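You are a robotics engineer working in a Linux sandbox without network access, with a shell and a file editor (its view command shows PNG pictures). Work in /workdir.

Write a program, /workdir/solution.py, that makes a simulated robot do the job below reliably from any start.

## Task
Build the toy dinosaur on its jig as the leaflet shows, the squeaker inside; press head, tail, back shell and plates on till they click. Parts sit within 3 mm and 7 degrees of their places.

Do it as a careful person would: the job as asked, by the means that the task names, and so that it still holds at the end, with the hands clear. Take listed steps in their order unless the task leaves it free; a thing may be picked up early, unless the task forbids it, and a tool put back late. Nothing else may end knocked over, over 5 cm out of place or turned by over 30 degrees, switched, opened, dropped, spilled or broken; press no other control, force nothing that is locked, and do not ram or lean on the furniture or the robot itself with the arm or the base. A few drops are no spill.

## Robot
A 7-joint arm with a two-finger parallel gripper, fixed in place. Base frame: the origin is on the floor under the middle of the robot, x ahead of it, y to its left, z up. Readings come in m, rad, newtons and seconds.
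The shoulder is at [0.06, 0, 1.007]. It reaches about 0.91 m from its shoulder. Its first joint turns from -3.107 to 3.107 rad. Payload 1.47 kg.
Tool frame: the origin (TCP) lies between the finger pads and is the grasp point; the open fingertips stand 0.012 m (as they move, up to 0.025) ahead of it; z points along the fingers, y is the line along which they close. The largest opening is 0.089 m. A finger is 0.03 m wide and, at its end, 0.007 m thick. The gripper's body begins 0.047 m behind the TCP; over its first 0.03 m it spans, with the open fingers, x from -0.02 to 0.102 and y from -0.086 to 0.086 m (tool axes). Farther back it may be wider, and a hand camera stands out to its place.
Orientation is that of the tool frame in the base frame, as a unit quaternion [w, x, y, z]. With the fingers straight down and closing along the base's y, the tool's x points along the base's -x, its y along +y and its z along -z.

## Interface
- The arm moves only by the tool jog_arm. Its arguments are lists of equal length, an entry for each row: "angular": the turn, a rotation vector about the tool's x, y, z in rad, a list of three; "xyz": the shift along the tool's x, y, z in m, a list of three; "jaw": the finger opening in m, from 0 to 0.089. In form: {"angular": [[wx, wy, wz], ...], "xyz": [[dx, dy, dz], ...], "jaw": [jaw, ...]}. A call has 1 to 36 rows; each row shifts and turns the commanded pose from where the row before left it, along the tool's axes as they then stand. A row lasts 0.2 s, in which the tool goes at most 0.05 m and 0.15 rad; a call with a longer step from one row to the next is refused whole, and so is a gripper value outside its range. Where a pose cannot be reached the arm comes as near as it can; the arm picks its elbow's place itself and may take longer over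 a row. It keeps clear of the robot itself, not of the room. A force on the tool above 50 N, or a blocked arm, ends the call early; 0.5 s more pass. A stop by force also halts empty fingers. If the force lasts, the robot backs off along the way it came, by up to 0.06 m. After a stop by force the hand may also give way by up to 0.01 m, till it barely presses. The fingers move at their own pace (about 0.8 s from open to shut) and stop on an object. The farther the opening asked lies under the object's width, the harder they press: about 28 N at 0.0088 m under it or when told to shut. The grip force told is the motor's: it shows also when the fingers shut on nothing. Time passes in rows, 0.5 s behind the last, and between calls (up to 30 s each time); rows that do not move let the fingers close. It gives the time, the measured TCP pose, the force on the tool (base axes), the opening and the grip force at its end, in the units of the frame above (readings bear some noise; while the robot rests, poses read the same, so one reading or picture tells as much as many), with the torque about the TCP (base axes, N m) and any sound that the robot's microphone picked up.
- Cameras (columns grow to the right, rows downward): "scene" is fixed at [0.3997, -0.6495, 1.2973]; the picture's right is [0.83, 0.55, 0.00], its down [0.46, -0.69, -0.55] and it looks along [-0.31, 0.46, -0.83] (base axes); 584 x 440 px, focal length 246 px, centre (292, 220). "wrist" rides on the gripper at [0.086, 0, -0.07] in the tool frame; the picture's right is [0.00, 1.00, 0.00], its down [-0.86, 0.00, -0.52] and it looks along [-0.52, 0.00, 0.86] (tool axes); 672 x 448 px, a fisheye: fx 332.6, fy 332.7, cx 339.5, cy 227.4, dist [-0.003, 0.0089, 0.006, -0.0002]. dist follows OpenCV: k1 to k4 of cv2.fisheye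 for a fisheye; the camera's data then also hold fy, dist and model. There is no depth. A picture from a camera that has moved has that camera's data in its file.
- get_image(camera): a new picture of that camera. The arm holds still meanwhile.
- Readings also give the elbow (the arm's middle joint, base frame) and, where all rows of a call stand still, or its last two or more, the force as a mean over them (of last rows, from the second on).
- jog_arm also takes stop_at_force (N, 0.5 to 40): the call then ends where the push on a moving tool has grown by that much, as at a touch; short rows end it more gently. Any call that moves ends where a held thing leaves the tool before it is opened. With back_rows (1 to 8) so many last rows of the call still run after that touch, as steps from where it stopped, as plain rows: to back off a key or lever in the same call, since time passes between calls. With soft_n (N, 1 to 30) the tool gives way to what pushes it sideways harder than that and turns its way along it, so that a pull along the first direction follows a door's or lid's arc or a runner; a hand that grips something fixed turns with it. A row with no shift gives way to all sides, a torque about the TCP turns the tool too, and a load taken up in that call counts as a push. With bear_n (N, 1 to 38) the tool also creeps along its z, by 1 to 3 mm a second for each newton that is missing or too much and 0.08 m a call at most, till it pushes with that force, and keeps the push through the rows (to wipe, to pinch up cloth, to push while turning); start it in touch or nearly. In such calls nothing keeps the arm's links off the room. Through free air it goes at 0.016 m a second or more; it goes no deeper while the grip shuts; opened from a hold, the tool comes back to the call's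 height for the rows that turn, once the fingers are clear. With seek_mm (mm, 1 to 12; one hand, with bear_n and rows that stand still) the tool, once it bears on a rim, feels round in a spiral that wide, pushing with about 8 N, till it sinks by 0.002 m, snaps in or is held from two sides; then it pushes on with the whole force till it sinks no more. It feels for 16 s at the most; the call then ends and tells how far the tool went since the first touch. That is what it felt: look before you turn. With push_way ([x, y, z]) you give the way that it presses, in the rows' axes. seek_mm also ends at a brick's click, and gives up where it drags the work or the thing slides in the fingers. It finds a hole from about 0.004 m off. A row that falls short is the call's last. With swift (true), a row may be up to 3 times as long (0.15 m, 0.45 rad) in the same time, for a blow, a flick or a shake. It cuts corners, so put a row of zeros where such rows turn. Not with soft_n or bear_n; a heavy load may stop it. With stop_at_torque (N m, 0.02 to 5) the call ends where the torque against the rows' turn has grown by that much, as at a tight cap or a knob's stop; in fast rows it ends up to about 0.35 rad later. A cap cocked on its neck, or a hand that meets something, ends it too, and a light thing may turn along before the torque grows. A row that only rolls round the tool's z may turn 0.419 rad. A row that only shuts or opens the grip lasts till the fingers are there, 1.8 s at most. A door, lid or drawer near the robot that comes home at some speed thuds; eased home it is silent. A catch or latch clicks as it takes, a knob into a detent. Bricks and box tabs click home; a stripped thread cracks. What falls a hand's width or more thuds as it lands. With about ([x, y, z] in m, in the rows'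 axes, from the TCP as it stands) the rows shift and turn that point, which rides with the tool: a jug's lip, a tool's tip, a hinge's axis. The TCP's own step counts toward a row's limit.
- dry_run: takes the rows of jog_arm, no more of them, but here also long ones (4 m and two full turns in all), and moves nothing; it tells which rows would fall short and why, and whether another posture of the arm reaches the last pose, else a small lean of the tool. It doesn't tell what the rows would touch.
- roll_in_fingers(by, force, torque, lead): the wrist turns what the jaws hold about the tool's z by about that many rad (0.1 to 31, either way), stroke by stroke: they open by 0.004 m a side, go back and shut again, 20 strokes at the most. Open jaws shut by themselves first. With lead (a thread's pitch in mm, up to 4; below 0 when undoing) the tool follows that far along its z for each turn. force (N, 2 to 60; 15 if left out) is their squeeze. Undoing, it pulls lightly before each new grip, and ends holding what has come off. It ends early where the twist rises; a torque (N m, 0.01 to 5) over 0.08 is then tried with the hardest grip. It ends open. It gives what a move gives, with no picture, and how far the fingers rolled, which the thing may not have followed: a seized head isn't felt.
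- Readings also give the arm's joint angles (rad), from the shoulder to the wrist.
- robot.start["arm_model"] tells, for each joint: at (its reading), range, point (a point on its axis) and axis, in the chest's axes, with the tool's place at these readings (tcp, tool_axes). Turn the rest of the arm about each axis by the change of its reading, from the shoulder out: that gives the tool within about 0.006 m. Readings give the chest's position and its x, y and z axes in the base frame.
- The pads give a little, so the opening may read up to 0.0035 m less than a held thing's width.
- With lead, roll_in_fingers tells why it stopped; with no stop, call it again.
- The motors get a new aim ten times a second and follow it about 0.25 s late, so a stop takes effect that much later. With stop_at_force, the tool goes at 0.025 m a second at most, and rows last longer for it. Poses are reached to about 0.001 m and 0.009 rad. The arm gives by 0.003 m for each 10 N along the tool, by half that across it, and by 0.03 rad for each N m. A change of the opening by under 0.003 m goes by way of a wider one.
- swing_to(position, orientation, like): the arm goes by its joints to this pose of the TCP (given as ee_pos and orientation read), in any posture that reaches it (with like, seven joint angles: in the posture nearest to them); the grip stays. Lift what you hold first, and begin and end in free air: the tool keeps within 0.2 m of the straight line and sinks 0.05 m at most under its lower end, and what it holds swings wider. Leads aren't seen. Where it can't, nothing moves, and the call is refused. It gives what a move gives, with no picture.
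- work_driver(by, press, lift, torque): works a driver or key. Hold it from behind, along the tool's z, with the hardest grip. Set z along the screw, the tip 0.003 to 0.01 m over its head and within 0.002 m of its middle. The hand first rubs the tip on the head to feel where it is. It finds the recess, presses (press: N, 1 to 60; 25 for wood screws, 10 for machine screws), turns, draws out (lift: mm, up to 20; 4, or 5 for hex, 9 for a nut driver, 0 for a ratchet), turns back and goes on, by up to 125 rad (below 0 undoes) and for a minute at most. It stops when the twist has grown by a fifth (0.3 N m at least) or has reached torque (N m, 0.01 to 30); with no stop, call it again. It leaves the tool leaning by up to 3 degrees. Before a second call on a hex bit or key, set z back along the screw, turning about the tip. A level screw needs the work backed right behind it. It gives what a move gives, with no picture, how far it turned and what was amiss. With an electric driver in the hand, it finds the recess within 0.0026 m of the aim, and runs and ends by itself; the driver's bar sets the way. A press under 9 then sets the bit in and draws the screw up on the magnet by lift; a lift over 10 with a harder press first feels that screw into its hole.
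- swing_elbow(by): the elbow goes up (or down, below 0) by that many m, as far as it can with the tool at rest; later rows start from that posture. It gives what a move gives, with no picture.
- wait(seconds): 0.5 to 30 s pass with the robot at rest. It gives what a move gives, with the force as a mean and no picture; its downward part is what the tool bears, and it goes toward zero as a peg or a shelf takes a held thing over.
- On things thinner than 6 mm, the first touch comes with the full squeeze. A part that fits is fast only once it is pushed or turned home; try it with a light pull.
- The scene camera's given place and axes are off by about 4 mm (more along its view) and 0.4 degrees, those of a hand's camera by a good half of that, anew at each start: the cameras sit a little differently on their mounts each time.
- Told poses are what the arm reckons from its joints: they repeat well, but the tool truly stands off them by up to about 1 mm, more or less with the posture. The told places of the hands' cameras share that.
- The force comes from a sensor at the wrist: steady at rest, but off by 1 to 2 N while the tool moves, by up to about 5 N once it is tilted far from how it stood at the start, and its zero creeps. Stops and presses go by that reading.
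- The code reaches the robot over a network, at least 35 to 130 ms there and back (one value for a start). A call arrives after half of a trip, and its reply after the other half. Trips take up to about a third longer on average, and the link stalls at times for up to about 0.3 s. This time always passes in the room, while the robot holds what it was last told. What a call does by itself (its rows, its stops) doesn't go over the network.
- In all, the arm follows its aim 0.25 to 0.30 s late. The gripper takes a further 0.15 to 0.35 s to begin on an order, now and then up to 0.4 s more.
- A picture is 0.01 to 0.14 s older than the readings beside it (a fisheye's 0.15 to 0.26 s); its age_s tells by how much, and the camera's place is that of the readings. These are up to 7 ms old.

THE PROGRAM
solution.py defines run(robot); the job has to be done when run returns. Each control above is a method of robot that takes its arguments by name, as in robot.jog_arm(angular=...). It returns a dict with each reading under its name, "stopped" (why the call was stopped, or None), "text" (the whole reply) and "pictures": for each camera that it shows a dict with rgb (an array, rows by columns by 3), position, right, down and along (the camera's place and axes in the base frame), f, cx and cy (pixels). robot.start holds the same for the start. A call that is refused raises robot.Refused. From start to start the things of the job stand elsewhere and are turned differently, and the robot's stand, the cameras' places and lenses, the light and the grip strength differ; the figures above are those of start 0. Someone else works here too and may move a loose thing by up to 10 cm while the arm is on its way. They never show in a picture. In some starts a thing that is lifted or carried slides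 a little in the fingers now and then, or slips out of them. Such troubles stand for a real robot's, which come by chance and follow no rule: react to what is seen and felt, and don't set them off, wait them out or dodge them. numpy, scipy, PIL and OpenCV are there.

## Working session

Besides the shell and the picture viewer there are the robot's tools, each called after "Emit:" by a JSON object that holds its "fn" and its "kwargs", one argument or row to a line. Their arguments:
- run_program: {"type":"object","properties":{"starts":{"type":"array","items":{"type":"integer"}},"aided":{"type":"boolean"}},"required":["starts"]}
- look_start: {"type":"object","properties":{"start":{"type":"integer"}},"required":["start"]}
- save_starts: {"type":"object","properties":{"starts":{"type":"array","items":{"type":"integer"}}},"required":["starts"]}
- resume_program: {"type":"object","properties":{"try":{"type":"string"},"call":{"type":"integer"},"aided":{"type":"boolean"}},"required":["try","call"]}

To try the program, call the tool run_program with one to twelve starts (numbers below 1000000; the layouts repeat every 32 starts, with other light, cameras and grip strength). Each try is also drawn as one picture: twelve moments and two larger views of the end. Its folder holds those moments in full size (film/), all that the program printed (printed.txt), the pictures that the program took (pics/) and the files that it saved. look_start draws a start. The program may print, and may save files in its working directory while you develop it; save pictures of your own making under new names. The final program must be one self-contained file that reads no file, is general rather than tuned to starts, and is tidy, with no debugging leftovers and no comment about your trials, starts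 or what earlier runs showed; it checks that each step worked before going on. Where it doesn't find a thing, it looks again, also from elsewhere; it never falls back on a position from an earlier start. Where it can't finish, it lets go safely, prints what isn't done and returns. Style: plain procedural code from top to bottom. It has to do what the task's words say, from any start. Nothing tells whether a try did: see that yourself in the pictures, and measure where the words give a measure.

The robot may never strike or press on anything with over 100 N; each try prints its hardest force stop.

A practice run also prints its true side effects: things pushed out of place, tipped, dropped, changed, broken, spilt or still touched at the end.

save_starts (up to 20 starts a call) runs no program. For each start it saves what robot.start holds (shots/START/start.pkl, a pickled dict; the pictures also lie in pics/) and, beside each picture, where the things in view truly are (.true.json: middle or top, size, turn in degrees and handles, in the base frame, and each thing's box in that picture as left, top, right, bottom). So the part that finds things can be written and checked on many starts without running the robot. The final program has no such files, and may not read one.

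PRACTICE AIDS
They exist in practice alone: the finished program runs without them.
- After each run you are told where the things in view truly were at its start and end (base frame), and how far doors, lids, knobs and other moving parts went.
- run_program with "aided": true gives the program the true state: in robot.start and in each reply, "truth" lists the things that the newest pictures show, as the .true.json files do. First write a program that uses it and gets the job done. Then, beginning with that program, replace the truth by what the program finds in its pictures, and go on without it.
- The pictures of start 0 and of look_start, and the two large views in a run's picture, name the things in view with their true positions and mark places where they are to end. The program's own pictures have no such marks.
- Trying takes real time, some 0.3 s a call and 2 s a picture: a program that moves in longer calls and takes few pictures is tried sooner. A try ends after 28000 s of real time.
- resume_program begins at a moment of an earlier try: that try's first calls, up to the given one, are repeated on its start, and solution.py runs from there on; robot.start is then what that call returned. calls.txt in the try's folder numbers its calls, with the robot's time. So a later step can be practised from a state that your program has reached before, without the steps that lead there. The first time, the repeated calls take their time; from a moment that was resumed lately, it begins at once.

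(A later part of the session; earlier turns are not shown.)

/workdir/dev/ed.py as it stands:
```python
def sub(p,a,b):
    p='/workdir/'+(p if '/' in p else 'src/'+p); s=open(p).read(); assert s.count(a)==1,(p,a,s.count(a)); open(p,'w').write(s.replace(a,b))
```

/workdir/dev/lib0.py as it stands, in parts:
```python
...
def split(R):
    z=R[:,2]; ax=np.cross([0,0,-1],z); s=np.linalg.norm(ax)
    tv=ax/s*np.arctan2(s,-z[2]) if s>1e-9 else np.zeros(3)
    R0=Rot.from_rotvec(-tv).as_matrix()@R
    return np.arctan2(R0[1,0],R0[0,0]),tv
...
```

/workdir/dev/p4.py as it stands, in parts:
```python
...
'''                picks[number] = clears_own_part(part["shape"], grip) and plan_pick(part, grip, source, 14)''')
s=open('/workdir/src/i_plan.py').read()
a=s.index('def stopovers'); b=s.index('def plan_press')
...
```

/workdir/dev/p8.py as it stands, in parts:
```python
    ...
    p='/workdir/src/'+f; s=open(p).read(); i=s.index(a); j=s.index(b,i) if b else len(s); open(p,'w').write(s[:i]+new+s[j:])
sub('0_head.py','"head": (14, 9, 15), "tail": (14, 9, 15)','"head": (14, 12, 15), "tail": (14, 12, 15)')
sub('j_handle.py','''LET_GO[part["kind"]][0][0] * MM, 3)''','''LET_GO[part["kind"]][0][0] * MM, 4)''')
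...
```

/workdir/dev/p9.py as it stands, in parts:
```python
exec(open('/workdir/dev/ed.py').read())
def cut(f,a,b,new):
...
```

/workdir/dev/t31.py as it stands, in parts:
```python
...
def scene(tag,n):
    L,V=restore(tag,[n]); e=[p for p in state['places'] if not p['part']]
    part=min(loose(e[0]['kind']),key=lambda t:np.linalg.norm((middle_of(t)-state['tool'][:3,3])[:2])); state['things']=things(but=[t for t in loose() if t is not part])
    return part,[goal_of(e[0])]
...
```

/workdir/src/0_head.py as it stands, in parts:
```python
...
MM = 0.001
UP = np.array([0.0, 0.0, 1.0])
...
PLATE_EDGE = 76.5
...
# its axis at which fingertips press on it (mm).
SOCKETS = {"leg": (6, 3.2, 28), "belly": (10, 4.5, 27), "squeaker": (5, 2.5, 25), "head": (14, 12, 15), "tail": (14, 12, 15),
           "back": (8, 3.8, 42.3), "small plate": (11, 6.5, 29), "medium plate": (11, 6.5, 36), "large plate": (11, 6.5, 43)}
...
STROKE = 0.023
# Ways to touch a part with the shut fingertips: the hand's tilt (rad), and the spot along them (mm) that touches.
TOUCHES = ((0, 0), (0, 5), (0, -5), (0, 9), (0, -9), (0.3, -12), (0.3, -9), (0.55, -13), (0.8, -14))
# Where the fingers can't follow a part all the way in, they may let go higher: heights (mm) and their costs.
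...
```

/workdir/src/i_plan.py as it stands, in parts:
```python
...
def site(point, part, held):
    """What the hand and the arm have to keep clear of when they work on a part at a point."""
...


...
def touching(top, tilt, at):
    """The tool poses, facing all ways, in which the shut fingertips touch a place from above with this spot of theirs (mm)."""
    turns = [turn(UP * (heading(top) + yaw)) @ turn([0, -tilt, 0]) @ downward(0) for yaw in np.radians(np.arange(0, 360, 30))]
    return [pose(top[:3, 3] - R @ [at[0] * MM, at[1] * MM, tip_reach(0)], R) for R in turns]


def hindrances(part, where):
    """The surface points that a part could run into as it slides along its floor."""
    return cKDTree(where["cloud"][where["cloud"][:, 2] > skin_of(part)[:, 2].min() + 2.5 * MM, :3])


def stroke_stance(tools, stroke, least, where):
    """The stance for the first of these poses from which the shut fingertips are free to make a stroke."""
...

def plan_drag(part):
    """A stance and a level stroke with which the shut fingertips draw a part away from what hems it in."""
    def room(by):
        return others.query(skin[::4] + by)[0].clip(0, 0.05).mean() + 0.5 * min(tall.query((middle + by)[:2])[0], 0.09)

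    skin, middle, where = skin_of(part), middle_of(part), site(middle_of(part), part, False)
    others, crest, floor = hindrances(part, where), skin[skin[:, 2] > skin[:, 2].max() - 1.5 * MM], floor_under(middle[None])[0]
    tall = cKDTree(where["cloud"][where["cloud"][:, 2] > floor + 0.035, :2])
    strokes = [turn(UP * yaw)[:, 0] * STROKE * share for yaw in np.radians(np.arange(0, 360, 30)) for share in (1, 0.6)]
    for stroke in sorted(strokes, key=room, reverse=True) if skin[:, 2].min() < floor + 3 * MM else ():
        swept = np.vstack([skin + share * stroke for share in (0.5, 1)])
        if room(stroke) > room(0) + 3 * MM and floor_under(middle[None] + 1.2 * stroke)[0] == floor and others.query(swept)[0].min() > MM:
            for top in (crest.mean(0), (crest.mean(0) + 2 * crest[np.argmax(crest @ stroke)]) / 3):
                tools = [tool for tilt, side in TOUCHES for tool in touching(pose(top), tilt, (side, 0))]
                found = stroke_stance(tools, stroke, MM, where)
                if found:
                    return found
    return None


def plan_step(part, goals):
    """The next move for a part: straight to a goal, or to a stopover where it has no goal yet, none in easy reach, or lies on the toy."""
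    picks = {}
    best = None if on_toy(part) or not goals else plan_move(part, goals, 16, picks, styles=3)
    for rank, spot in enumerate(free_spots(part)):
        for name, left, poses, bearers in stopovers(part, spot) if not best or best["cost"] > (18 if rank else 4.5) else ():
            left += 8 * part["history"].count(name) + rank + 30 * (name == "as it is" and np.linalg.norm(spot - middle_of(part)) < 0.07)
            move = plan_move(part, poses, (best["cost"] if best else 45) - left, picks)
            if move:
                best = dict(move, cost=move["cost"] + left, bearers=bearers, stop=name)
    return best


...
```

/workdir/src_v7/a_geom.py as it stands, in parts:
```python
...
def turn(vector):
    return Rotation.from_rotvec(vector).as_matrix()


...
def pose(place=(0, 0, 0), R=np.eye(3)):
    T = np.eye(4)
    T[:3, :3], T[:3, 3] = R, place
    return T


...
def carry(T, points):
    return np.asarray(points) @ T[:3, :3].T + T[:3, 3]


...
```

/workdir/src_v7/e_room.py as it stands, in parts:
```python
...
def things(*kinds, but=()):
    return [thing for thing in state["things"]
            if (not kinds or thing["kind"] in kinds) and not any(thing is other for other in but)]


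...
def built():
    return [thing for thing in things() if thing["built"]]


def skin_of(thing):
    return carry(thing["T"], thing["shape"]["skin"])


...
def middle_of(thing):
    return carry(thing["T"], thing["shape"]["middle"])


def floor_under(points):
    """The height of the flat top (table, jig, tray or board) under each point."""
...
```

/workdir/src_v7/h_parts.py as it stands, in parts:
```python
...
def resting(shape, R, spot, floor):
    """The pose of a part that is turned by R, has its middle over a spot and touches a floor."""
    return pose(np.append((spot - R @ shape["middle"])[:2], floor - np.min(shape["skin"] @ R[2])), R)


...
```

```bash
cd /workdir && cat > /tmp/e7.py <<'E'
exec(open('/workdir/dev/ed.py').read())
sub('0_head.py','"head": (14, 12, 15), "tail": (14, 12, 15)','"head": (14, 10.4, 15), "tail": (14, 10.4, 15)')
s=open('/workdir/src/i_plan.py').read(); a=s.index('def plan_drag'); b=s.index('def plan_step')
s=s[:a]+'''def plan_drag(part):
    """A stance and a level stroke with which the shut fingertips draw a part away from what hems it in, or right off the jig."""
    def room(by):
        return others.query(skin[::4] + by)[0].clip(0, 0.05).mean() + 0.5 * min(tall.query((middle + by)[:2])[0], 0.09)

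    skin, middle, where = skin_of(part), middle_of(part), site(middle_of(part), part, False)
    others, crest, floor = hindrances(part, where), skin[skin[:, 2] > skin[:, 2].max() - 1.5 * MM], floor_under(middle[None])[0]
    tall, strokes = cKDTree(where["cloud"][where["cloud"][:, 2] > floor + 0.035, :2]), []
    for stroke in (turn(UP * yaw)[:, 0] * STROKE * share for yaw in np.radians(np.arange(0, 360, 30)) for share in (1, 0.6, 1.5)):
        stays = floor_under(middle[None] + 1.2 * stroke)[0] == floor and np.linalg.norm(stroke) < 1.2 * STROKE
        free = others.query(np.vstack([skin + share * stroke for share in (0.3, 0.65, 1)]))[0].min() > MM
        if free and room(stroke) > room(0) + 3 * MM and (stays or floor_under(skin + stroke).max() < floor):
            strokes.append((stays, room(stroke), stroke))
    for *_, stroke in sorted(strokes, key=lambda found: found[:2], reverse=True) if skin[:, 2].min() < floor + 3 * MM else ():
        for top in (crest.mean(0), (crest.mean(0) + 2 * crest[np.argmax(crest @ stroke)]) / 3):
            found = stroke_stance([tool for tilt, side in TOUCHES for tool in touching(pose(top), tilt, (side, 0))], stroke, MM, where)
            if found:
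                return found
    return None


'''+s[b:]
open('/workdir/src/i_plan.py','w').write(s)
E
python3 /tmp/e7.py; cat > dev/t33.py <<'E'
exec(open('/workdir/dev/t31.py').read().split("if __name__")[0])
part,goals=scene(sys.argv[2],int(sys.argv[3])); J=things('jig')[0]['T']; rng=np.random.default_rng(int(sys.argv[1]))
plan_step=lambda *a:None
for i in range(int(sys.argv[4])):
    while True:
        x,y=rng.uniform(-95,95),rng.uniform(-55,55); spot=carry(J,[x*MM,y*MM,0]); fl=floor_under(spot[None])[0]
        edge=rng.random()<0.3
        R=turn(UP*rng.uniform(0,6.3))@(turn([0,np.radians(-PLATE_EDGE),0]) if edge else turn([0,-np.pi/2,0])@turn(UP*np.pi/2))
        part.update(T=resting(part['shape'],R,spot,fl),history=(),failures=1)
        if cKDTree(skin_of(part)).query(np.vstack([skin_of(t) for t in built()]+[skin_of(things('jig')[0])[skin_of(things('jig')[0])[:,2]>fl+0.002]]))[0].min()>MM and abs(y)>22: break
    t0=time.time(); p=plan_drag(part)
    print(f"{x:.0f} {y:.0f} {'edge' if edge else 'flat'} h{np.degrees(np.arctan2(*(J[:3,:3].T@part['T'][:3,2])[1::-1])):.0f}",p and ((J[:3,:3].T@p['stroke']*1000).round()[:2],np.degrees(np.arccos(-p['tool'][2,2])).round()),f'{time.time()-t0:.0f}s',flush=True)
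E
export OMP_NUM_THREADS=1; (timeout 570 python3 dev/t33.py 0 042_start451 163 20 > /tmp/o0 2>&1 & timeout 500 python3 dev/t33.py 1 042_start454 120 20 > /tmp/o1 2>&1; wait); cat /tmp/o0; echo; cat /tmp/o1
```

```text
Traceback (most recent call last):
  File "/workdir/dev/t33.py", line 1, in <module>
    exec(open('/workdir/dev/t31.py').read().split("if __name__")[0])
    ~~~~^^^^^^^^^^^^^^^^^^^^^^^^^^^^^^^^^^^^^^^^^^^^^^^^^^^^^^^^^^^^
  File "<string>", line 1
    exec(open('/workdir/dev/t8.py').read().split("
                                                 ^
SyntaxError: unterminated string literal (detected at line 1)

Traceback (most recent call last):
  File "/workdir/dev/t33.py", line 1, in <module>
    exec(open('/workdir/dev/t31.py').read().split("if __name__")[0])
    ~~~~^^^^^^^^^^^^^^^^^^^^^^^^^^^^^^^^^^^^^^^^^^^^^^^^^^^^^^^^^^^^
  File "<string>", line 1
    exec(open('/workdir/dev/t8.py').read().split("
                                                 ^
SyntaxError: unterminated string literal (detected at line 1)
```

```bash
cd /workdir && sed -i '1s/.*/exec(open("\/workdir\/dev\/t31.py").read().split("\\nif __name__")[0])/' dev/t33.py; grep "plan_step.*plate" runs/042_start454/trace.txt | tail -1; export OMP_NUM_THREADS=1; N=$(grep "plan_step.*plate" runs/042_start454/trace.txt | tail -1 | awk '{print substr($3,2)}'); (timeout 570 python3 dev/t33.py 0 042_start451 163 20 > /tmp/o0 2>&1 & timeout 500 python3 dev/t33.py 1 042_start454 $N 20 > /tmp/o1 2>&1; wait); cat /tmp/o0; echo; cat /tmp/o1
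```

```text
855s c585 v118 plan_step small plate c2.1(p0.1 q0.2) y0 s-10 d5 t0/0 m7
60 45 flat h130 (array([22.,  7.]), np.float64(32.0)) 4s
8 48 flat h-132 (array([ 8., 34.]), np.float64(46.0)) 11s
68 -51 flat h-69 (array([13., -3.]), np.float64(0.0)) 1s
-90 -41 flat h101 (array([ -8., -34.]), np.float64(0.0)) 1s
-69 24 flat h-21 None 91s
-3 43 flat h-4 None 112s
-79 37 flat h-46 (array([-10.,   9.]), np.float64(32.0)) 4s
72 -49 flat h-79 (array([13., -3.]), np.float64(0.0)) 1s
-9 33 edge h-114 None 67s
-26 -43 flat h-158 (array([ 10., -33.]), np.float64(46.0)) 64s
-11 50 flat h21 (array([13.,  4.]), np.float64(46.0)) 6s
23 54 flat h33 (array([ 8., 34.]), np.float64(32.0)) 4s
-73 25 flat h-144 None 85s
-92 40 flat h-147 (array([-10.,  33.]), np.float64(0.0)) 2s
-67 52 flat h164 (array([-22.,  -7.]), np.float64(0.0)) 1s
-4 -29 flat h-160 None 69s

2 50 edge h153 (array([ 6., 34.]), np.float64(46.0)) 5s
9 -52 flat h5 (array([ -6., -34.]), np.float64(46.0)) 5s
88 25 flat h-90 None 59s
-64 52 flat h-148 (array([-14.,   2.]), np.float64(0.0)) 2s
-67 35 flat h94 (array([-18.,  15.]), np.float64(46.0)) 4s
-59 33 edge h-160 None 117s
67 40 flat h-19 (array([22.,  8.]), np.float64(0.0)) 1s
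-43 -54 flat h70 (array([-23.,   4.]), np.float64(32.0)) 4s
64 -24 edge h41 None 106s
58 51 edge h-16 (array([23., -4.]), np.float64(0.0)) 1s
33 46 flat h130 (array([13.,  5.]), np.float64(46.0)) 21s
63 -48 flat h-130 (array([23., -4.]), np.float64(0.0)) 2s
-20 -54 edge h-38 (array([ -6., -34.]), np.float64(0.0)) 3s
94 -28 edge h-163 None 62s
90 30 flat h84 (array([ 2., 14.]), np.float64(0.0)) 1s
18 46 flat h-9 (array([ 6., 34.]), np.float64(46.0)) 43s
1 31 edge h88 None 59s
```

```bash
cd /workdir && cat > /tmp/e8.py <<'E'
exec(open('/workdir/dev/ed.py').read())
sub('0_head.py','(0.3, -12), (0.3, -9), (0.55, -13), (0.8, -14))','(0.3, -12), (0.3, -9), (-0.3, 12), (-0.55, 13), (0.55, -13), (0.8, -14))')
E
python3 /tmp/e8.py; export OMP_NUM_THREADS=1; (timeout 570 python3 dev/t33.py 0 042_start451 163 16 > /tmp/o0 2>&1 & timeout 570 python3 dev/t33.py 1 042_start454 118 17 > /tmp/o1 2>&1; wait); cat /tmp/o0 /tmp/o1 | sed 's/array//;s/np.float64//'
```

```text
60 45 flat h130 (([22.,  7.]), (32.0)) 4s
8 48 flat h-132 (([ 8., 34.]), (46.0)) 14s
68 -51 flat h-69 (([13., -3.]), (0.0)) 1s
-90 -41 flat h101 (([ -8., -34.]), (0.0)) 1s
-69 24 flat h-21 None 116s
-3 43 flat h-4 None 131s
-79 37 flat h-46 (([-10.,   9.]), (32.0)) 3s
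72 -49 flat h-79 (([13., -3.]), (0.0)) 1s
-9 33 edge h-114 None 63s
-26 -43 flat h-158 (([ 10., -33.]), (46.0)) 63s
-11 50 flat h21 (([13.,  4.]), (46.0)) 6s
23 54 flat h33 (([ 8., 34.]), (32.0)) 4s
-73 25 flat h-144 None 87s
-92 40 flat h-147 (([-10.,  33.]), (0.0)) 2s
-67 52 flat h164 (([-22.,  -7.]), (0.0)) 1s
2 50 edge h153 (([ 6., 34.]), (46.0)) 6s
9 -52 flat h5 (([ -6., -34.]), (46.0)) 7s
88 25 flat h-90 None 75s
-64 52 flat h-148 (([-14.,   2.]), (0.0)) 2s
-67 35 flat h94 (([-18.,  15.]), (46.0)) 6s
-59 33 edge h-160 None 145s
67 40 flat h-19 (([22.,  8.]), (0.0)) 1s
-43 -54 flat h70 (([-23.,   4.]), (32.0)) 5s
64 -24 edge h41 None 109s
58 51 edge h-16 (([23., -4.]), (0.0)) 1s
33 46 flat h130 (([13.,  5.]), (46.0)) 21s
63 -48 flat h-130 (([23., -4.]), (0.0)) 1s
-20 -54 edge h-38 (([ -6., -34.]), (0.0)) 2s
94 -28 edge h-163 None 63s
90 30 flat h84 (([ 2., 14.]), (0.0)) 1s
18 46 flat h-9 (([ 6., 34.]), (46.0)) 42s
1 31 edge h88 None 61s
```

```bash
cd /workdir && grep -n "TOUCHES" src/*.py && wc -l src/*.py && awk 'length>140' src/*.py | head; ls runs | tail -5
```

```text
src/0_head.py:71:TOUCHES = ((0, 0), (0, 5), (0, -5), (0, 9), (0, -9), (0.3, -12), (0.3, -9), (-0.3, 12), (-0.55, 13), (0.55, -13), (0.8, -14))
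src/i_plan.py:250:            found = stroke_stance([tool for tilt, side in TOUCHES for tool in touching(pose(top), tilt, (side, 0))], stroke, MM, where)
src/i_plan.py:284:        for tilt, side in TOUCHES[:7]:
   103 src/0_head.py
    59 src/a_geom.py
   180 src/b_shapes.py
   268 src/c_vision.py
    69 src/d_arm.py
   156 src/e_room.py
   194 src/f_motion.py
   150 src/g_survey.py
   264 src/h_parts.py
   289 src/i_plan.py
   248 src/j_handle.py
   295 src/z_run.py
  2275 total
042_start455
042_start456
042_start457
042_start458
042_start459
```

```bash
cd /workdir && sed -i 's/(0.3, -9), (-0.3, 12), (-0.55, 13), (0.55, -13)/(0.3, -9), (0.55, -13)/' src/0_head.py && cat src/0_head.py src/i_plan.py
```

```text
"""Builds the toy dinosaur on its jig: legs, belly shell, squeaker, head, tail, back shell and five plates.

Everything is found with the wrist camera, by fitting the parts' shapes to the edges in its pictures. Each part is
gripped in a way that suits both where it lies and where it goes, is measured again in the hand, is set in by feel,
and is checked by sight (and by its click) before the next one is fetched.
"""
import cv2
import numpy as np
from scipy import ndimage
from scipy.spatial import ConvexHull, cKDTree
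from scipy.spatial.transform import Rotation

MM = 0.001
UP = np.array([0.0, 0.0, 1.0])

# The toy, in mm. On the jig and on the shells x points to the head.
LEG_SPOTS = ((34.4, 15.7), (34.4, -15.7), (-34.4, 19.2), (-34.4, -19.2))
POST_X = 36.3
# The places in the leaflet's order: the step, the part, what bears it, and its x, y, z and turn (degrees) on that.
PLACES = ([(0, "leg", "jig", x, y, 14.4, 0) for x, y in LEG_SPOTS]
          + [(1, "belly", "jig", 0, 0, 32.9, 0), (2, "squeaker", "belly", 0, 0, 22, 0), (3, "head", "belly", POST_X, 0, 22, 0),
             (3, "tail", "belly", -POST_X, 0, 22, 180), (4, "back", "belly", 0, 0, 31, 0)]
          + [(5, size + " plate", "back", x, 0, z, 0) for size, x, z in (
              ("small", -44.3, 28.7), ("medium", -23.1, 32), ("large", 0, 32.8), ("medium", 23.1, 32), ("small", 44.3, 28.7))])
COVERED_BY = {"leg": "belly", "belly": "back", "squeaker": "back", "head": "back", "tail": "back"}
RAIL_Y = 58.2
RAIL_SLOTS = (("medium plate", -76.1, 5.45), ("small plate", -38.05, 4.45), ("large plate", 0, 6.45),
              ("small plate", 38.05, 4.45), ("medium plate", 76.1, 5.45))
FLAT_TOPS = {"jig": [(95, 55, 0, 14)], "tray": [(148, 88, 0, 4)], "board": [(100, 85, 0, 6), (95.2, 11.1, RAIL_Y, 18)]}
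# What tells one end from the other (red arrow, hole, orange top): its place and radius, and how it shows.
MARKS = {"jig": ((75.6, 0, 14.1), 6, "warmth"), "belly": ((22.0, 0, 22.2), 5.5, "warmth"),
         "leg": ((0, 0, 28), 7.5, "darkness"), "squeaker": ((0, 0, 25), 12, "warmth")}
MARK_CONTRAST = 0.25
USUAL_MAT = np.array([-0.23, -0.13, 4.86])
PLATES = ("small plate", "medium plate", "large plate")
PLATE_EDGE = 76.5
ROUND = ("leg", "squeaker")
ON_POSTS = ("head", "tail")
SHELLS = ("belly", "back")
TWO_WAY = PLATES + ("back",)
# A small part also fits inside a big one's outline, so the big ones get a start.
SIZE_BONUS = {"back": 0.2, "head": 0.1, "tail": 0.09}
CLICKING = PLATES + ON_POSTS + ("back",)
# For each part: how far above its seat it meets the socket, how near to its seat it is surely in, and the height on
# its axis at which fingertips press on it (mm).
SOCKETS = {"leg": (6, 3.2, 28), "belly": (10, 4.5, 27), "squeaker": (5, 2.5, 25), "head": (14, 10.4, 15), "tail": (14, 10.4, 15),
           "back": (8, 3.8, 42.3), "small plate": (11, 6.5, 29), "medium plate": (11, 6.5, 36), "large plate": (11, 6.5, 43)}
# Where a part meets a rim, it is tried this far aside (mm, along and across the camera's line).
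FEELERS = ((0, 0), (1.3, 0), (-1.3, 0), (0, 1.3), (0, -1.3), (2.5, 0), (-2.5, 0), (1.5, 2), (-1.5, 2), (-1.5, -2), (1.5, -2))
PARTS_BY_COLOUR = {"teal": ("back", "head", "tail", "leg"), "red": PLATES, "black": ("squeaker",), "cream": ("belly",)}

# Grips: a cost, the closing line's turn about the part's z and x (degrees), the x and z of the pinch, the width there,
# and how far the fingertips may reach past the pinch, the best first (mm).
GRIPS = {
    "leg": [(0, 0, 0, 0, 20, 22.5, (8, 5, 3)), (4, 0, 90, 0, 14, 28, (5,)), (4, 0, 180, 0, 8, 23.8, (6, 4))],
    "squeaker": [(0, 0, 0, 0, 18, 25.8, (6, 4.5, 3)), (4, 0, 90, 0, 12.5, 25, (5,)), (4, 0, 180, 0, 7, 25.8, (6, 4))],
    "belly": [(0, 0, 0, 0, 33, 58.6, (9, 6, 3))] + [(4, 0, roll, 0, 29, 60, (7, 4)) for roll in (-20, -10, 10, 20)],
    "back": [(0, 0, 0, 0, 14, 59, (6, 4, 2))] + [(4, 0, roll, 0, 13, 60, (5, 3)) for roll in (-14, -8, 8, 14)],
    "head": [(0, 0, 0, 0, 11, 18.3, (5, 3, 1.5)), (3.5, 0, 0, 53, 14, 27, (9, 6, 3))]
            + [(4, 0, roll, 53, 14, 27.4, (6, 3)) for roll in (-20, -10, 10, 20)],
    "tail": [(0, 0, 0, 0, 11, 18.6, (5, 3, 1.5)), (3.5, 0, 0, 42, 8, 15, (5, 3))]
            + [(4, 0, roll, 42, 8, 15.2, (3, 1.5)) for roll in (-10, 10)] + [(4, spin, 0, 0, 11, 18.8, (5, 3)) for spin in (-20, 20)],
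    "small plate": [(0, 0, 0, 0, 17.6, 10, (5, 4, 2.5)), (2.5, 90, 0, 0, 17.6, 15.8, (4, 2.5)), (6, 0, 90, 0, 14.5, 29, (3,))],
    "medium plate": [(0, 0, 0, 0, 20.4, 10, (7, 5, 3)), (2.5, 90, 0, 0, 20.4, 19.2, (4, 2.5)), (6, 0, 90, 0, 18, 36, (3,))],
    "large plate": [(0, 0, 0, 0, 23.2, 10, (9, 6, 3)), (2.5, 90, 0, 0, 23.2, 22.2, (4, 2.5)), (6, 0, 90, 0, 21.5, 43, (3,))],
}
# Where along its x (mm) a long part that has rolled over is gripped; at the first of these it is rolled back.
WAISTS = {"head": (22, 53), "tail": (30, 45), "belly": (0, 33, -33), "back": (0, 33, -33)}
STROKE = 0.023
# Ways to touch a part with the shut fingertips: the hand's tilt (rad), and the spot along them (mm) that touches.
TOUCHES = ((0, 0), (0, 5), (0, -5), (0, 9), (0, -9), (0.3, -12), (0.3, -9), (0.55, -13), (0.8, -14))
# Where the fingers can't follow a part all the way in, they may let go higher: heights (mm) and their costs.
LET_GO = {"head": ((4.5, 0),), "tail": ((4.5, 0),), "leg": ((0, 0), (2, 1)), "squeaker": ((0, 0), (2, 1)),
          **{plate: ((0, 0), (2, 0.6), (4, 1.4)) for plate in PLATES}}
LET_GO_ON_TABLE = ((0, 0), (5, 3), (12, 6))
# The hand keeps this much farther (mm) from the leaflet and from built parts that a touch would upset.
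KEEP_OFF = {"leaflet": 8, "head": 4, "tail": 4, **dict.fromkeys(PLATES, 3)}

# What the big things look like from above: a colour between an outer and an inner oblong (half sizes and y, in mm).
FOOTPRINTS = {"leaflet": [("pale", (208, 15, 15), (0, 0, 0)), ("mat", (235, 22, -5), (214, 50, 46))],
              "tray": [("yellow", (154, 94, 0), (142, 82, 0)), ("pale", (135, 75, 0), (0, 0, 0))],
              "board": [("pale", (98, 83, 0), (0, 0, 0)), ("mat", (115, 100, 0), (103, 88, 0))],
              "jig": [("pale", (93, 53, 0), (0, 0, 0)), ("mat", (110, 70, 0), (98, 58, 0))]}

# The robot.
UPPER_ARM, FOREARM, WRIST_OFFSET, HAND_LENGTH = 0.2977, 0.3512, 0.076, 0.247
UPPER_ARM_BEND, FOREARM_BEND = 0.1773, 0.2225
SHOULDER_HEIGHT = 0.267
WIDE_OPEN = 0.089
SEEN_BOXES = 6
HAND_SLACK = np.array([0, 0] + [3] * 10) * MM
FLOOR_SLACK = np.array([-0.4, 0] + [3] * 10) * MM
MOUNT_DOUBT = np.array([0.004, 0.004, 0.005, 0.008, 0.008, 0.008])
VIEW_DOUBT = np.array([0.3, 0.3, 1.2]) * MM

# Maps of the room.
CELL, MAP_CELLS = 0.005, 520
TRAVEL_HEIGHT = 0.06
SAG = 0.015

MOST_FAILURES, MOST_MOVES = 8, 70

state = {}


# ---------------------------------------------------------------- choosing a grip that suits both ends of a move

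def clears_own_part(shape, grip):
    """Whether a held part touches the hand with the pads alone."""
    distances = box_distances(carry(grip["in_hand"], shape["skin"][::2]), hand_boxes(grip["width"] + 3 * MM))
    return distances[0].min() > 0 and distances[1:].min() > 2 * MM


def waist(part, x, half):
    """The points of a part's surface (in its own frame) that lie within half of x along it, all in mm."""
    skin = part["shape"]["skin"] / MM
    return skin[np.abs(skin[:, 0] - x) < half]


def level_grips(part):
    """Grips as in GRIPS across a long part that has rolled over: level, or a little aslant where it is narrower that way."""
    rolls, found = roll_of(part["T"]) + np.linspace(-0.4, 0.4, 17), []
    for x in WAISTS.get(part["kind"], ()) if abs(rolls[8]) > 0.4 else ():
        points = waist(part, x, 6)
        widths = np.ptp(points[:, 1:] @ [np.cos(rolls), -np.sin(rolls)], axis=0)
        for k in (8, widths.argmin()) if widths.min() < widths[8] - 3 else (8,):
            found.append((5 + max(0, widths[k] - widths.min() - 3), 0, -np.degrees(rolls[k]), x,
                          (points[:, 2].min() + points[:, 2].max()) / 2, widths[k], (9, 5, 3)))
    return found


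def grips_for(part):
    """All ways to hold a part, the best first and those that missed it later. Each gives the part's pose in the tool's frame."""
    kind, found = part["kind"], []
    for cost, spin, roll, x, z, width, depths in GRIPS[kind] + level_grips(part):
        for flip in (0,) if kind in ROUND + TWO_WAY and not roll else (0, 180):
            for tilt in range(-90, 91, 15):
                axes = Rotation.from_euler("XZY", [roll, spin + flip, tilt], degrees=True).as_matrix() @ downward(0)
                name = (round(cost), x, flip, tilt)
                extra = 0.7 * (tilt / 45) ** 2 + 1.5 * part["history"].count(name)
                for rank, depth in enumerate(depths):
                    for side in (0, 3, -3, 5.5, -5.5, 8, -8, 10, -10, 12, -12):
                        pinch = np.array([side * MM, 0, tip_reach(width * MM) - depth * MM])
                        off_centre = 1.5 * (side / 12) ** 2 + 0.8 * (side < 0 and kind in PLATES and not spin)
                        found.append({"in_hand": pose(pinch - axes.T @ [x * MM, 0, z * MM], axes.T), "width": width * MM, "pinch": pinch,
                                      "name": name, "style": cost, "cost": cost + extra + 0.5 * rank ** 2 + off_centre})
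    return sorted(found, key=lambda grip: grip["cost"])


def alike_poses(kind, T):
    """The poses in which a part is the same as in this one."""
    if kind in ROUND and lean(T) > 0.05:
        T = pose(T[:3, 3], np.column_stack([np.cross(unit(np.cross(UP, T[:3, 2])), T[:3, 2]), unit(np.cross(UP, T[:3, 2])), T[:3, 2]]))
    count = 24 if kind in ROUND else 2 if kind in TWO_WAY else 1
    return [T @ flat_pose(0, 0, 0, 2 * np.pi * k / count) for k in range(count)]


def site(point, part, held):
    """What the hand and the arm have to keep clear of when they work on a part at a point."""
    return {"cloud": surroundings(point, [part]), "sky": travel_sky(part if held else None),
            "low_sky": skyline([part], least=0.015), "free": not held and not on_toy(part)}


def stance(T, width, margins, least, where, load, dearest):
    """The best way for the arm to come straight down to a tool pose, with the widest opening that has room there."""
    slant = np.arccos(-T[2, 2].clip(-1, 1))
    options = sorted(postures(T), key=posture_cost) if slant < 1.6 and dearest > 0 and floor_room(T, width) > least else []
    if not options or 0.8 * slant ** 2 + posture_cost(options[0]) > dearest:
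        return None
    shut, rooms = min(clearance(shifted(T, lift * UP), width, where["cloud"]) for lift in (0, 0.007, 0.014)), []
    for margin, cost in margins if shut > least else ():
        room = min(clearance(shifted(T, lift * UP), width + 2 * margin, where["cloud"]) for lift in (0, 0.012, 0.035))
        if room > least:
            rooms.append((cost + 3 * ramp(-min(room, shut), -least - 0.004, -least) ** 2, margin))
        if room > least + 0.004:
            break
    for posture in options if rooms else ():
        cost, margin = min(rooms)
        arm = arm_cloud(T, posture["elbow"], posture["wrist"])
        lift = 0.003 - headroom(where["sky"], np.vstack([hand_cloud(width + 2 * margin), load]), T, posture["elbow"], posture["wrist"])
        way_down = (clearance(shifted(T, high * UP), width + 2 * margin, where["cloud"]) for high in np.arange(0.045, lift, 0.012))
        if lift < 0.18 and np.all(arm[:, 2] > where["low_sky"][map_cells(arm)]) and all(room > 2 * MM for room in way_down):
            above = nearest_posture(shifted(T, lift * UP), posture["joints"])
            if above and np.abs(above["joints"] - posture["joints"]).max() < 0.5 + 3 * lift:
                cost += 0.8 * slant ** 2 + max(posture_cost(posture), posture_cost(above)) + 5 * max(0, lift - 0.08)
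                return {"tool": T, "above": shifted(T, lift * UP), "joints": above["joints"], "opening": width + 2 * margin, "cost": cost}
    return None


def swing_cost(a, b):
    """Larger for a long way between two postures, the more so where the forearm has to turn over."""
    return 0.05 * np.abs(b - a).max() + 1.5 * max(0, abs(b[4] - a[4]) - 1.3)


def best_stance(tools, joints, dearest, *details):
    best = None
    for T in sorted(tools, key=lambda T: abs(wrap(heading(T) - bearing(T[:3, 3])))):
        found = stance(T, *details, dearest)
        if found and found["cost"] + swing_cost(joints, found["joints"]) < dearest:
            best = dict(found, cost=found["cost"] + swing_cost(joints, found["joints"]))
            dearest = best["cost"] - 0.15
            if dearest < 0.05:
                break
    return best


def plan_pick(part, grip, where, dearest):
    """The best stance for picking a part up. One that is free to turn also comes into line between pads that are askew."""
    margins, up, best = ((7 * MM, 0), (4.5 * MM, 0.5), (3 * MM, 1.5)), part["T"][2, :3], None
    askew = [(0, [(0, 0, 0)], margins)]
    if part["kind"] in PLATES and floor_under(part["T"][None, :3, 3])[0] < part["T"][2, 3] + 5 * MM:
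        if lean(part["T"]) < 0.2 and grip["style"] == 0:
            askew += [(2.5, [(0, 0, 0.25), (0, 0, -0.25)], margins[:1]),
                      (5, [(roll, 0, yaw) for roll in (0.2, -0.2) for yaw in (0.25, -0.25)], margins[:1])]
        elif lean(part["T"]) > 1:
            askew += [(cost, [up * yaw, -up * yaw], margins[:1]) for cost, yaw in ((3, 0.2), (7, 0.4))]
    elif part["kind"] in WAISTS and where["free"]:
        askew += [(cost, [up * yaw, -up * yaw], ((margin * MM, 0),)) for cost, yaw, margin in ((6, 0.3, 10), (9, 0.55, 14.5))]
    pinch = pose(carry(inverse(grip["in_hand"]), grip["pinch"]))
    for cost, turns, margins in askew:
        tools = [part["T"] @ pinch @ pose(R=turn(by)) @ inverse(part["T"] @ pinch) @ T @ inverse(grip["in_hand"])
                 for T in alike_poses(part["kind"], part["T"]) for by in turns]
        found = best_stance(tools, state["joints"], dearest - cost, grip["width"], margins, 0.8 * MM, where, np.zeros((0, 3)))
        if found:
            dearest = found["cost"] + cost
            best = dict(found, cost=dearest)
    return best


def plan_place(part, grip, goals, where, joints, dearest):
    """The best stance for setting a part that is held so at one of the goals."""
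    load, best = carry(grip["in_hand"], part["shape"]["skin"][::4]), None
    in_socket = carry(goals[0], part["shape"]["skin"])[:, 2].min() > state["table_height"] + 5 * MM
    for high, cost in LET_GO.get(part["kind"], ((0, 0),)) if in_socket else LET_GO_ON_TABLE:
        tools = [shifted(T, UP * high * MM) @ inverse(grip["in_hand"]) for goal in goals for T in alike_poses(part["kind"], goal)]
        found = best_stance(tools, joints, dearest - cost, grip["width"], ((4 * MM, 0), (2 * MM, 0.3)), -0.3 * MM, where, load)
        if found:
            dearest = found["cost"] + cost
            best = dict(found, cost=dearest, goal=shifted(found["tool"] @ grip["in_hand"], -UP * high * MM))
    return best


def plan_move(part, goals, dearest, picks, styles=np.inf):
    """The cheapest grip with which the part can be both picked up and set at one of the goals; None if there is none.

    picks keeps the stances for picking the part up from one call to the next.
    """
    source, target, best = site(middle_of(part), part, False), site(goals[0][:3, 3], part, True), None
    for number, grip in enumerate(grips_for(part)):
        left = dearest - grip["cost"]
        if left < 0.3:
            break
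        if grip["style"] <= styles:
            if number not in picks:
                picks[number] = clears_own_part(part["shape"], grip) and plan_pick(part, grip, source, 14)
            pick = picks[number]
            place = pick and plan_place(part, grip, goals, target, pick["joints"], left - pick["cost"])
            if place:
                dearest = grip["cost"] + pick["cost"] + place["cost"]
                best = {"grip": grip, "pick": pick, "place": place, "cost": dearest}
    return best


def free_spots(part):
    """Three places on the table in easy reach, with room round them, to set a part down; the best first."""
    heights, grid = skyline([part], least=0.015) - state["table_height"], map_points(z=state["table_height"])
    room, elbow_room = (cv2.distanceTransform(free.astype(np.uint8), cv2.DIST_L2, 5) * CELL
                        for free in ((heights < 0.016) & on_table(grid), heights < 0.15))
    out, spots = np.linalg.norm((grid - state["shoulder"])[..., :2], axis=2), []
    liking = (np.minimum(room - part["shape"]["radius"], 0.08) + 0.3 * np.minimum(elbow_room, 0.2) - 0.2 * np.abs(out - 0.48)
              - 0.6 * (np.abs(out - 0.52) - 0.1).clip(0) - 0.03 * np.linalg.norm(grid - middle_of(part), axis=2) - (room < 0.03))
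    for _ in range(3):
        spots.append(grid.reshape(-1, 3)[liking.argmax()])
        liking[np.linalg.norm(grid - spots[-1], axis=2) < 0.14] = -9
    return spots


def set_down(part, R, spot):
    """The poses in which a part that is turned by R rests on a spot, facing all ways."""
    return [resting(part["shape"], turn(UP * yaw) @ R, spot, spot[2]) for yaw in np.radians(np.arange(0, 360, 30))]


def stopovers(part, spot):
    """Ways to put a part down so as to grip it anew: a name, what is then left to pay, the poses, and what bears it."""
    kind, shape, found = part["kind"], part["shape"], []
    for board in things("board") if kind in PLATES else ():
        for slot in (board["T"] @ pose(np.array([x, RAIL_Y, 8]) * MM) for fits, x, _ in RAIL_SLOTS if fits == kind):
            if not any(np.linalg.norm((middle_of(other) - slot[:3, 3])[:2]) < 0.015 for other in things(*PLATES)):
                found.append(("slot", 4 + 100 * max(0, np.linalg.norm((slot[:3, 3] - state["shoulder"])[:2]) - 0.69), [slot], [board]))
    found.append(("upright", 14 if kind in PLATES else 3.5, set_down(part, np.eye(3), spot)[:1 if kind in ROUND else 12], []))
    lying = [("lying", 7 if kind in ROUND else 12, turn([0, -np.pi / 2, 0]) @ turn(UP * np.pi / 2))] if kind in ROUND + PLATES else []
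    for name, left, R in lying + ([("edge", 6, turn([0, np.radians(-PLATE_EDGE), 0]))] if kind in PLATES else []):
        found.append((name, left, [resting(shape, turn(UP * (bearing(spot) + aside)) @ R, spot, spot[2]) for aside in (0, -0.6, 0.6)], []))
    if kind in SHELLS and abs(roll_of(part["T"])) > 0.4:
        for left, tipped in ((5, (0, 0.5, 0)), (7, (0, 0.9, 0)), (8, (0.5, 0, 0))):
            found.append(("tipped", left, set_down(part, turn(tipped), spot) + set_down(part, turn(np.negative(tipped)), spot), []))
    yaws = bearing(spot) - heading(part["T"]) + np.array([0, -0.5, 0.5, np.pi, np.pi - 0.5, np.pi + 0.5])
    return found + [("as it is", 16, [resting(shape, turn(UP * yaw) @ part["T"][:3, :3], spot, spot[2]) for yaw in yaws], [])]


def touching(top, tilt, at):
    """The tool poses, facing all ways, in which the shut fingertips touch a place from above with this spot of theirs (mm)."""
    turns = [turn(UP * (heading(top) + yaw)) @ turn([0, -tilt, 0]) @ downward(0) for yaw in np.radians(np.arange(0, 360, 30))]
    return [pose(top[:3, 3] - R @ [at[0] * MM, at[1] * MM, tip_reach(0)], R) for R in turns]


def hindrances(part, where):
    """The surface points that a part could run into as it slides along its floor."""
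    return cKDTree(where["cloud"][where["cloud"][:, 2] > skin_of(part)[:, 2].min() + 2.5 * MM, :3])


def stroke_stance(tools, stroke, least, where):
    """The stance for the first of these poses from which the shut fingertips are free to make a stroke."""
    for tool in tools:
        stances = [stance(T, 0, ((0, 0),), least, where, np.zeros((0, 3)), 4.5) for T in (tool, shifted(tool, stroke))]
        if all(stances):
            return dict(stances[0], stroke=stroke)
    return None


def plan_roll(part):
    """A stance and a level stroke with which the shut fingertips roll a head or a tail back toward its foot."""
    T, points = part["T"], carry(part["T"], waist(part, WAISTS[part["kind"]][0], 7) * MM)
    top, where = np.append(points.mean(0)[:2], points[:, 2].max()), site(middle_of(part), part, False)
    across = unit(np.cross(UP, T[:3, 0]))
    for way in (way for way in (across, -across) if way @ T[:3, 2] < 0.35 and where["free"]):
        rolled = np.vstack([skin_of(part) + far * way for far in (0.01, 0.02)])
        if np.ptp(floor_under(rolled)) == 0 and hindrances(part, where).query(rolled)[0].min() > 3 * MM:
            turns = [(turn(way * tilt) @ downward(np.arctan2(way[1], way[0]) + yaw), tilt)
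                     for tilt in (0, 0.35, -0.35) for yaw in (0, np.pi)]
            tools = [pose(top - 11 * MM * way - R[:, 2] * (tip_reach(0) + 7 * MM * abs(tilt)), R) for R, tilt in turns]
            found = stroke_stance(tools, STROKE * way, 2 * MM, where)
            if found:
                return found
    return None


def plan_drag(part):
    """A stance and a level stroke with which the shut fingertips draw a part away from what hems it in, or right off the jig."""
    def room(by):
        return others.query(skin[::4] + by)[0].clip(0, 0.05).mean() + 0.5 * min(tall.query((middle + by)[:2])[0], 0.09)

    skin, middle, where = skin_of(part), middle_of(part), site(middle_of(part), part, False)
    others, crest, floor = hindrances(part, where), skin[skin[:, 2] > skin[:, 2].max() - 1.5 * MM], floor_under(middle[None])[0]
    tall, strokes = cKDTree(where["cloud"][where["cloud"][:, 2] > floor + 0.035, :2]), []
    for stroke in (turn(UP * yaw)[:, 0] * STROKE * share for yaw in np.radians(np.arange(0, 360, 30)) for share in (1, 0.6, 1.5)):
        stays = floor_under(middle[None] + 1.2 * stroke)[0] == floor and np.linalg.norm(stroke) < 1.2 * STROKE
        free = others.query(np.vstack([skin + share * stroke for share in (0.3, 0.65, 1)]))[0].min() > MM
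        if free and room(stroke) > room(0) + 3 * MM and (stays or floor_under(skin + stroke).max() < floor):
            strokes.append((stays, room(stroke), stroke))
    for *_, stroke in sorted(strokes, key=lambda found: found[:2], reverse=True) if skin[:, 2].min() < floor + 3 * MM else ():
        for top in (crest.mean(0), (crest.mean(0) + 2 * crest[np.argmax(crest @ stroke)]) / 3):
            found = stroke_stance([tool for tilt, side in TOUCHES for tool in touching(pose(top), tilt, (side, 0))], stroke, MM, where)
            if found:
                return found
    return None


def plan_step(part, goals):
    """The next move for a part: straight to a goal, or to a stopover where it has no goal yet, none in easy reach, or lies on the toy."""
    picks = {}
    best = None if on_toy(part) or not goals else plan_move(part, goals, 16, picks, styles=3)
    for rank, spot in enumerate(free_spots(part)):
        for name, left, poses, bearers in stopovers(part, spot) if not best or best["cost"] > (18 if rank else 4.5) else ():
            left += 8 * part["history"].count(name) + rank + 30 * (name == "as it is" and np.linalg.norm(spot - middle_of(part)) < 0.07)
            move = plan_move(part, poses, (best["cost"] if best else 45) - left, picks)
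            if move:
                best = dict(move, cost=move["cost"] + left, bearers=bearers, stop=name)
    return best


def plan_for(part, goals):
    """What to do next with a part: roll it back, carry it, or first draw it out where it is hard to get at."""
    may_stroke = part["history"][-3:] != ("stroke",) * 3
    roll = may_stroke and part["kind"] in ON_POSTS and abs(roll_of(part["T"])) > 0.8 and plan_roll(part)
    if roll:
        return roll
    step = plan_step(part, goals)
    hard = not step or step["grip"]["cost"] + step["pick"]["cost"] > 9 and (part["failures"] > 0 or over_jig(middle_of(part)))
    return (may_stroke or not step) and hard and plan_drag(part) or step


def plan_press(part):
    """A stance for pressing on a part's top with the shut fingertips."""
    top, where = part["T"] @ pose(UP * SOCKETS[part["kind"]][2] * MM), site(middle_of(part), part, False)
    for dearest, least in ((2.5, 0), (4, -MM), (12, -MM)):
        for tilt, side in TOUCHES[:7]:
            tools = touching(top, tilt, (side, 3 * (part["kind"] in PLATES)))
            found = best_stance(tools, state["joints"], dearest, 0, ((0, 0),), least, where, np.zeros((0, 3)))
            if found:
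                return found
    return None
```

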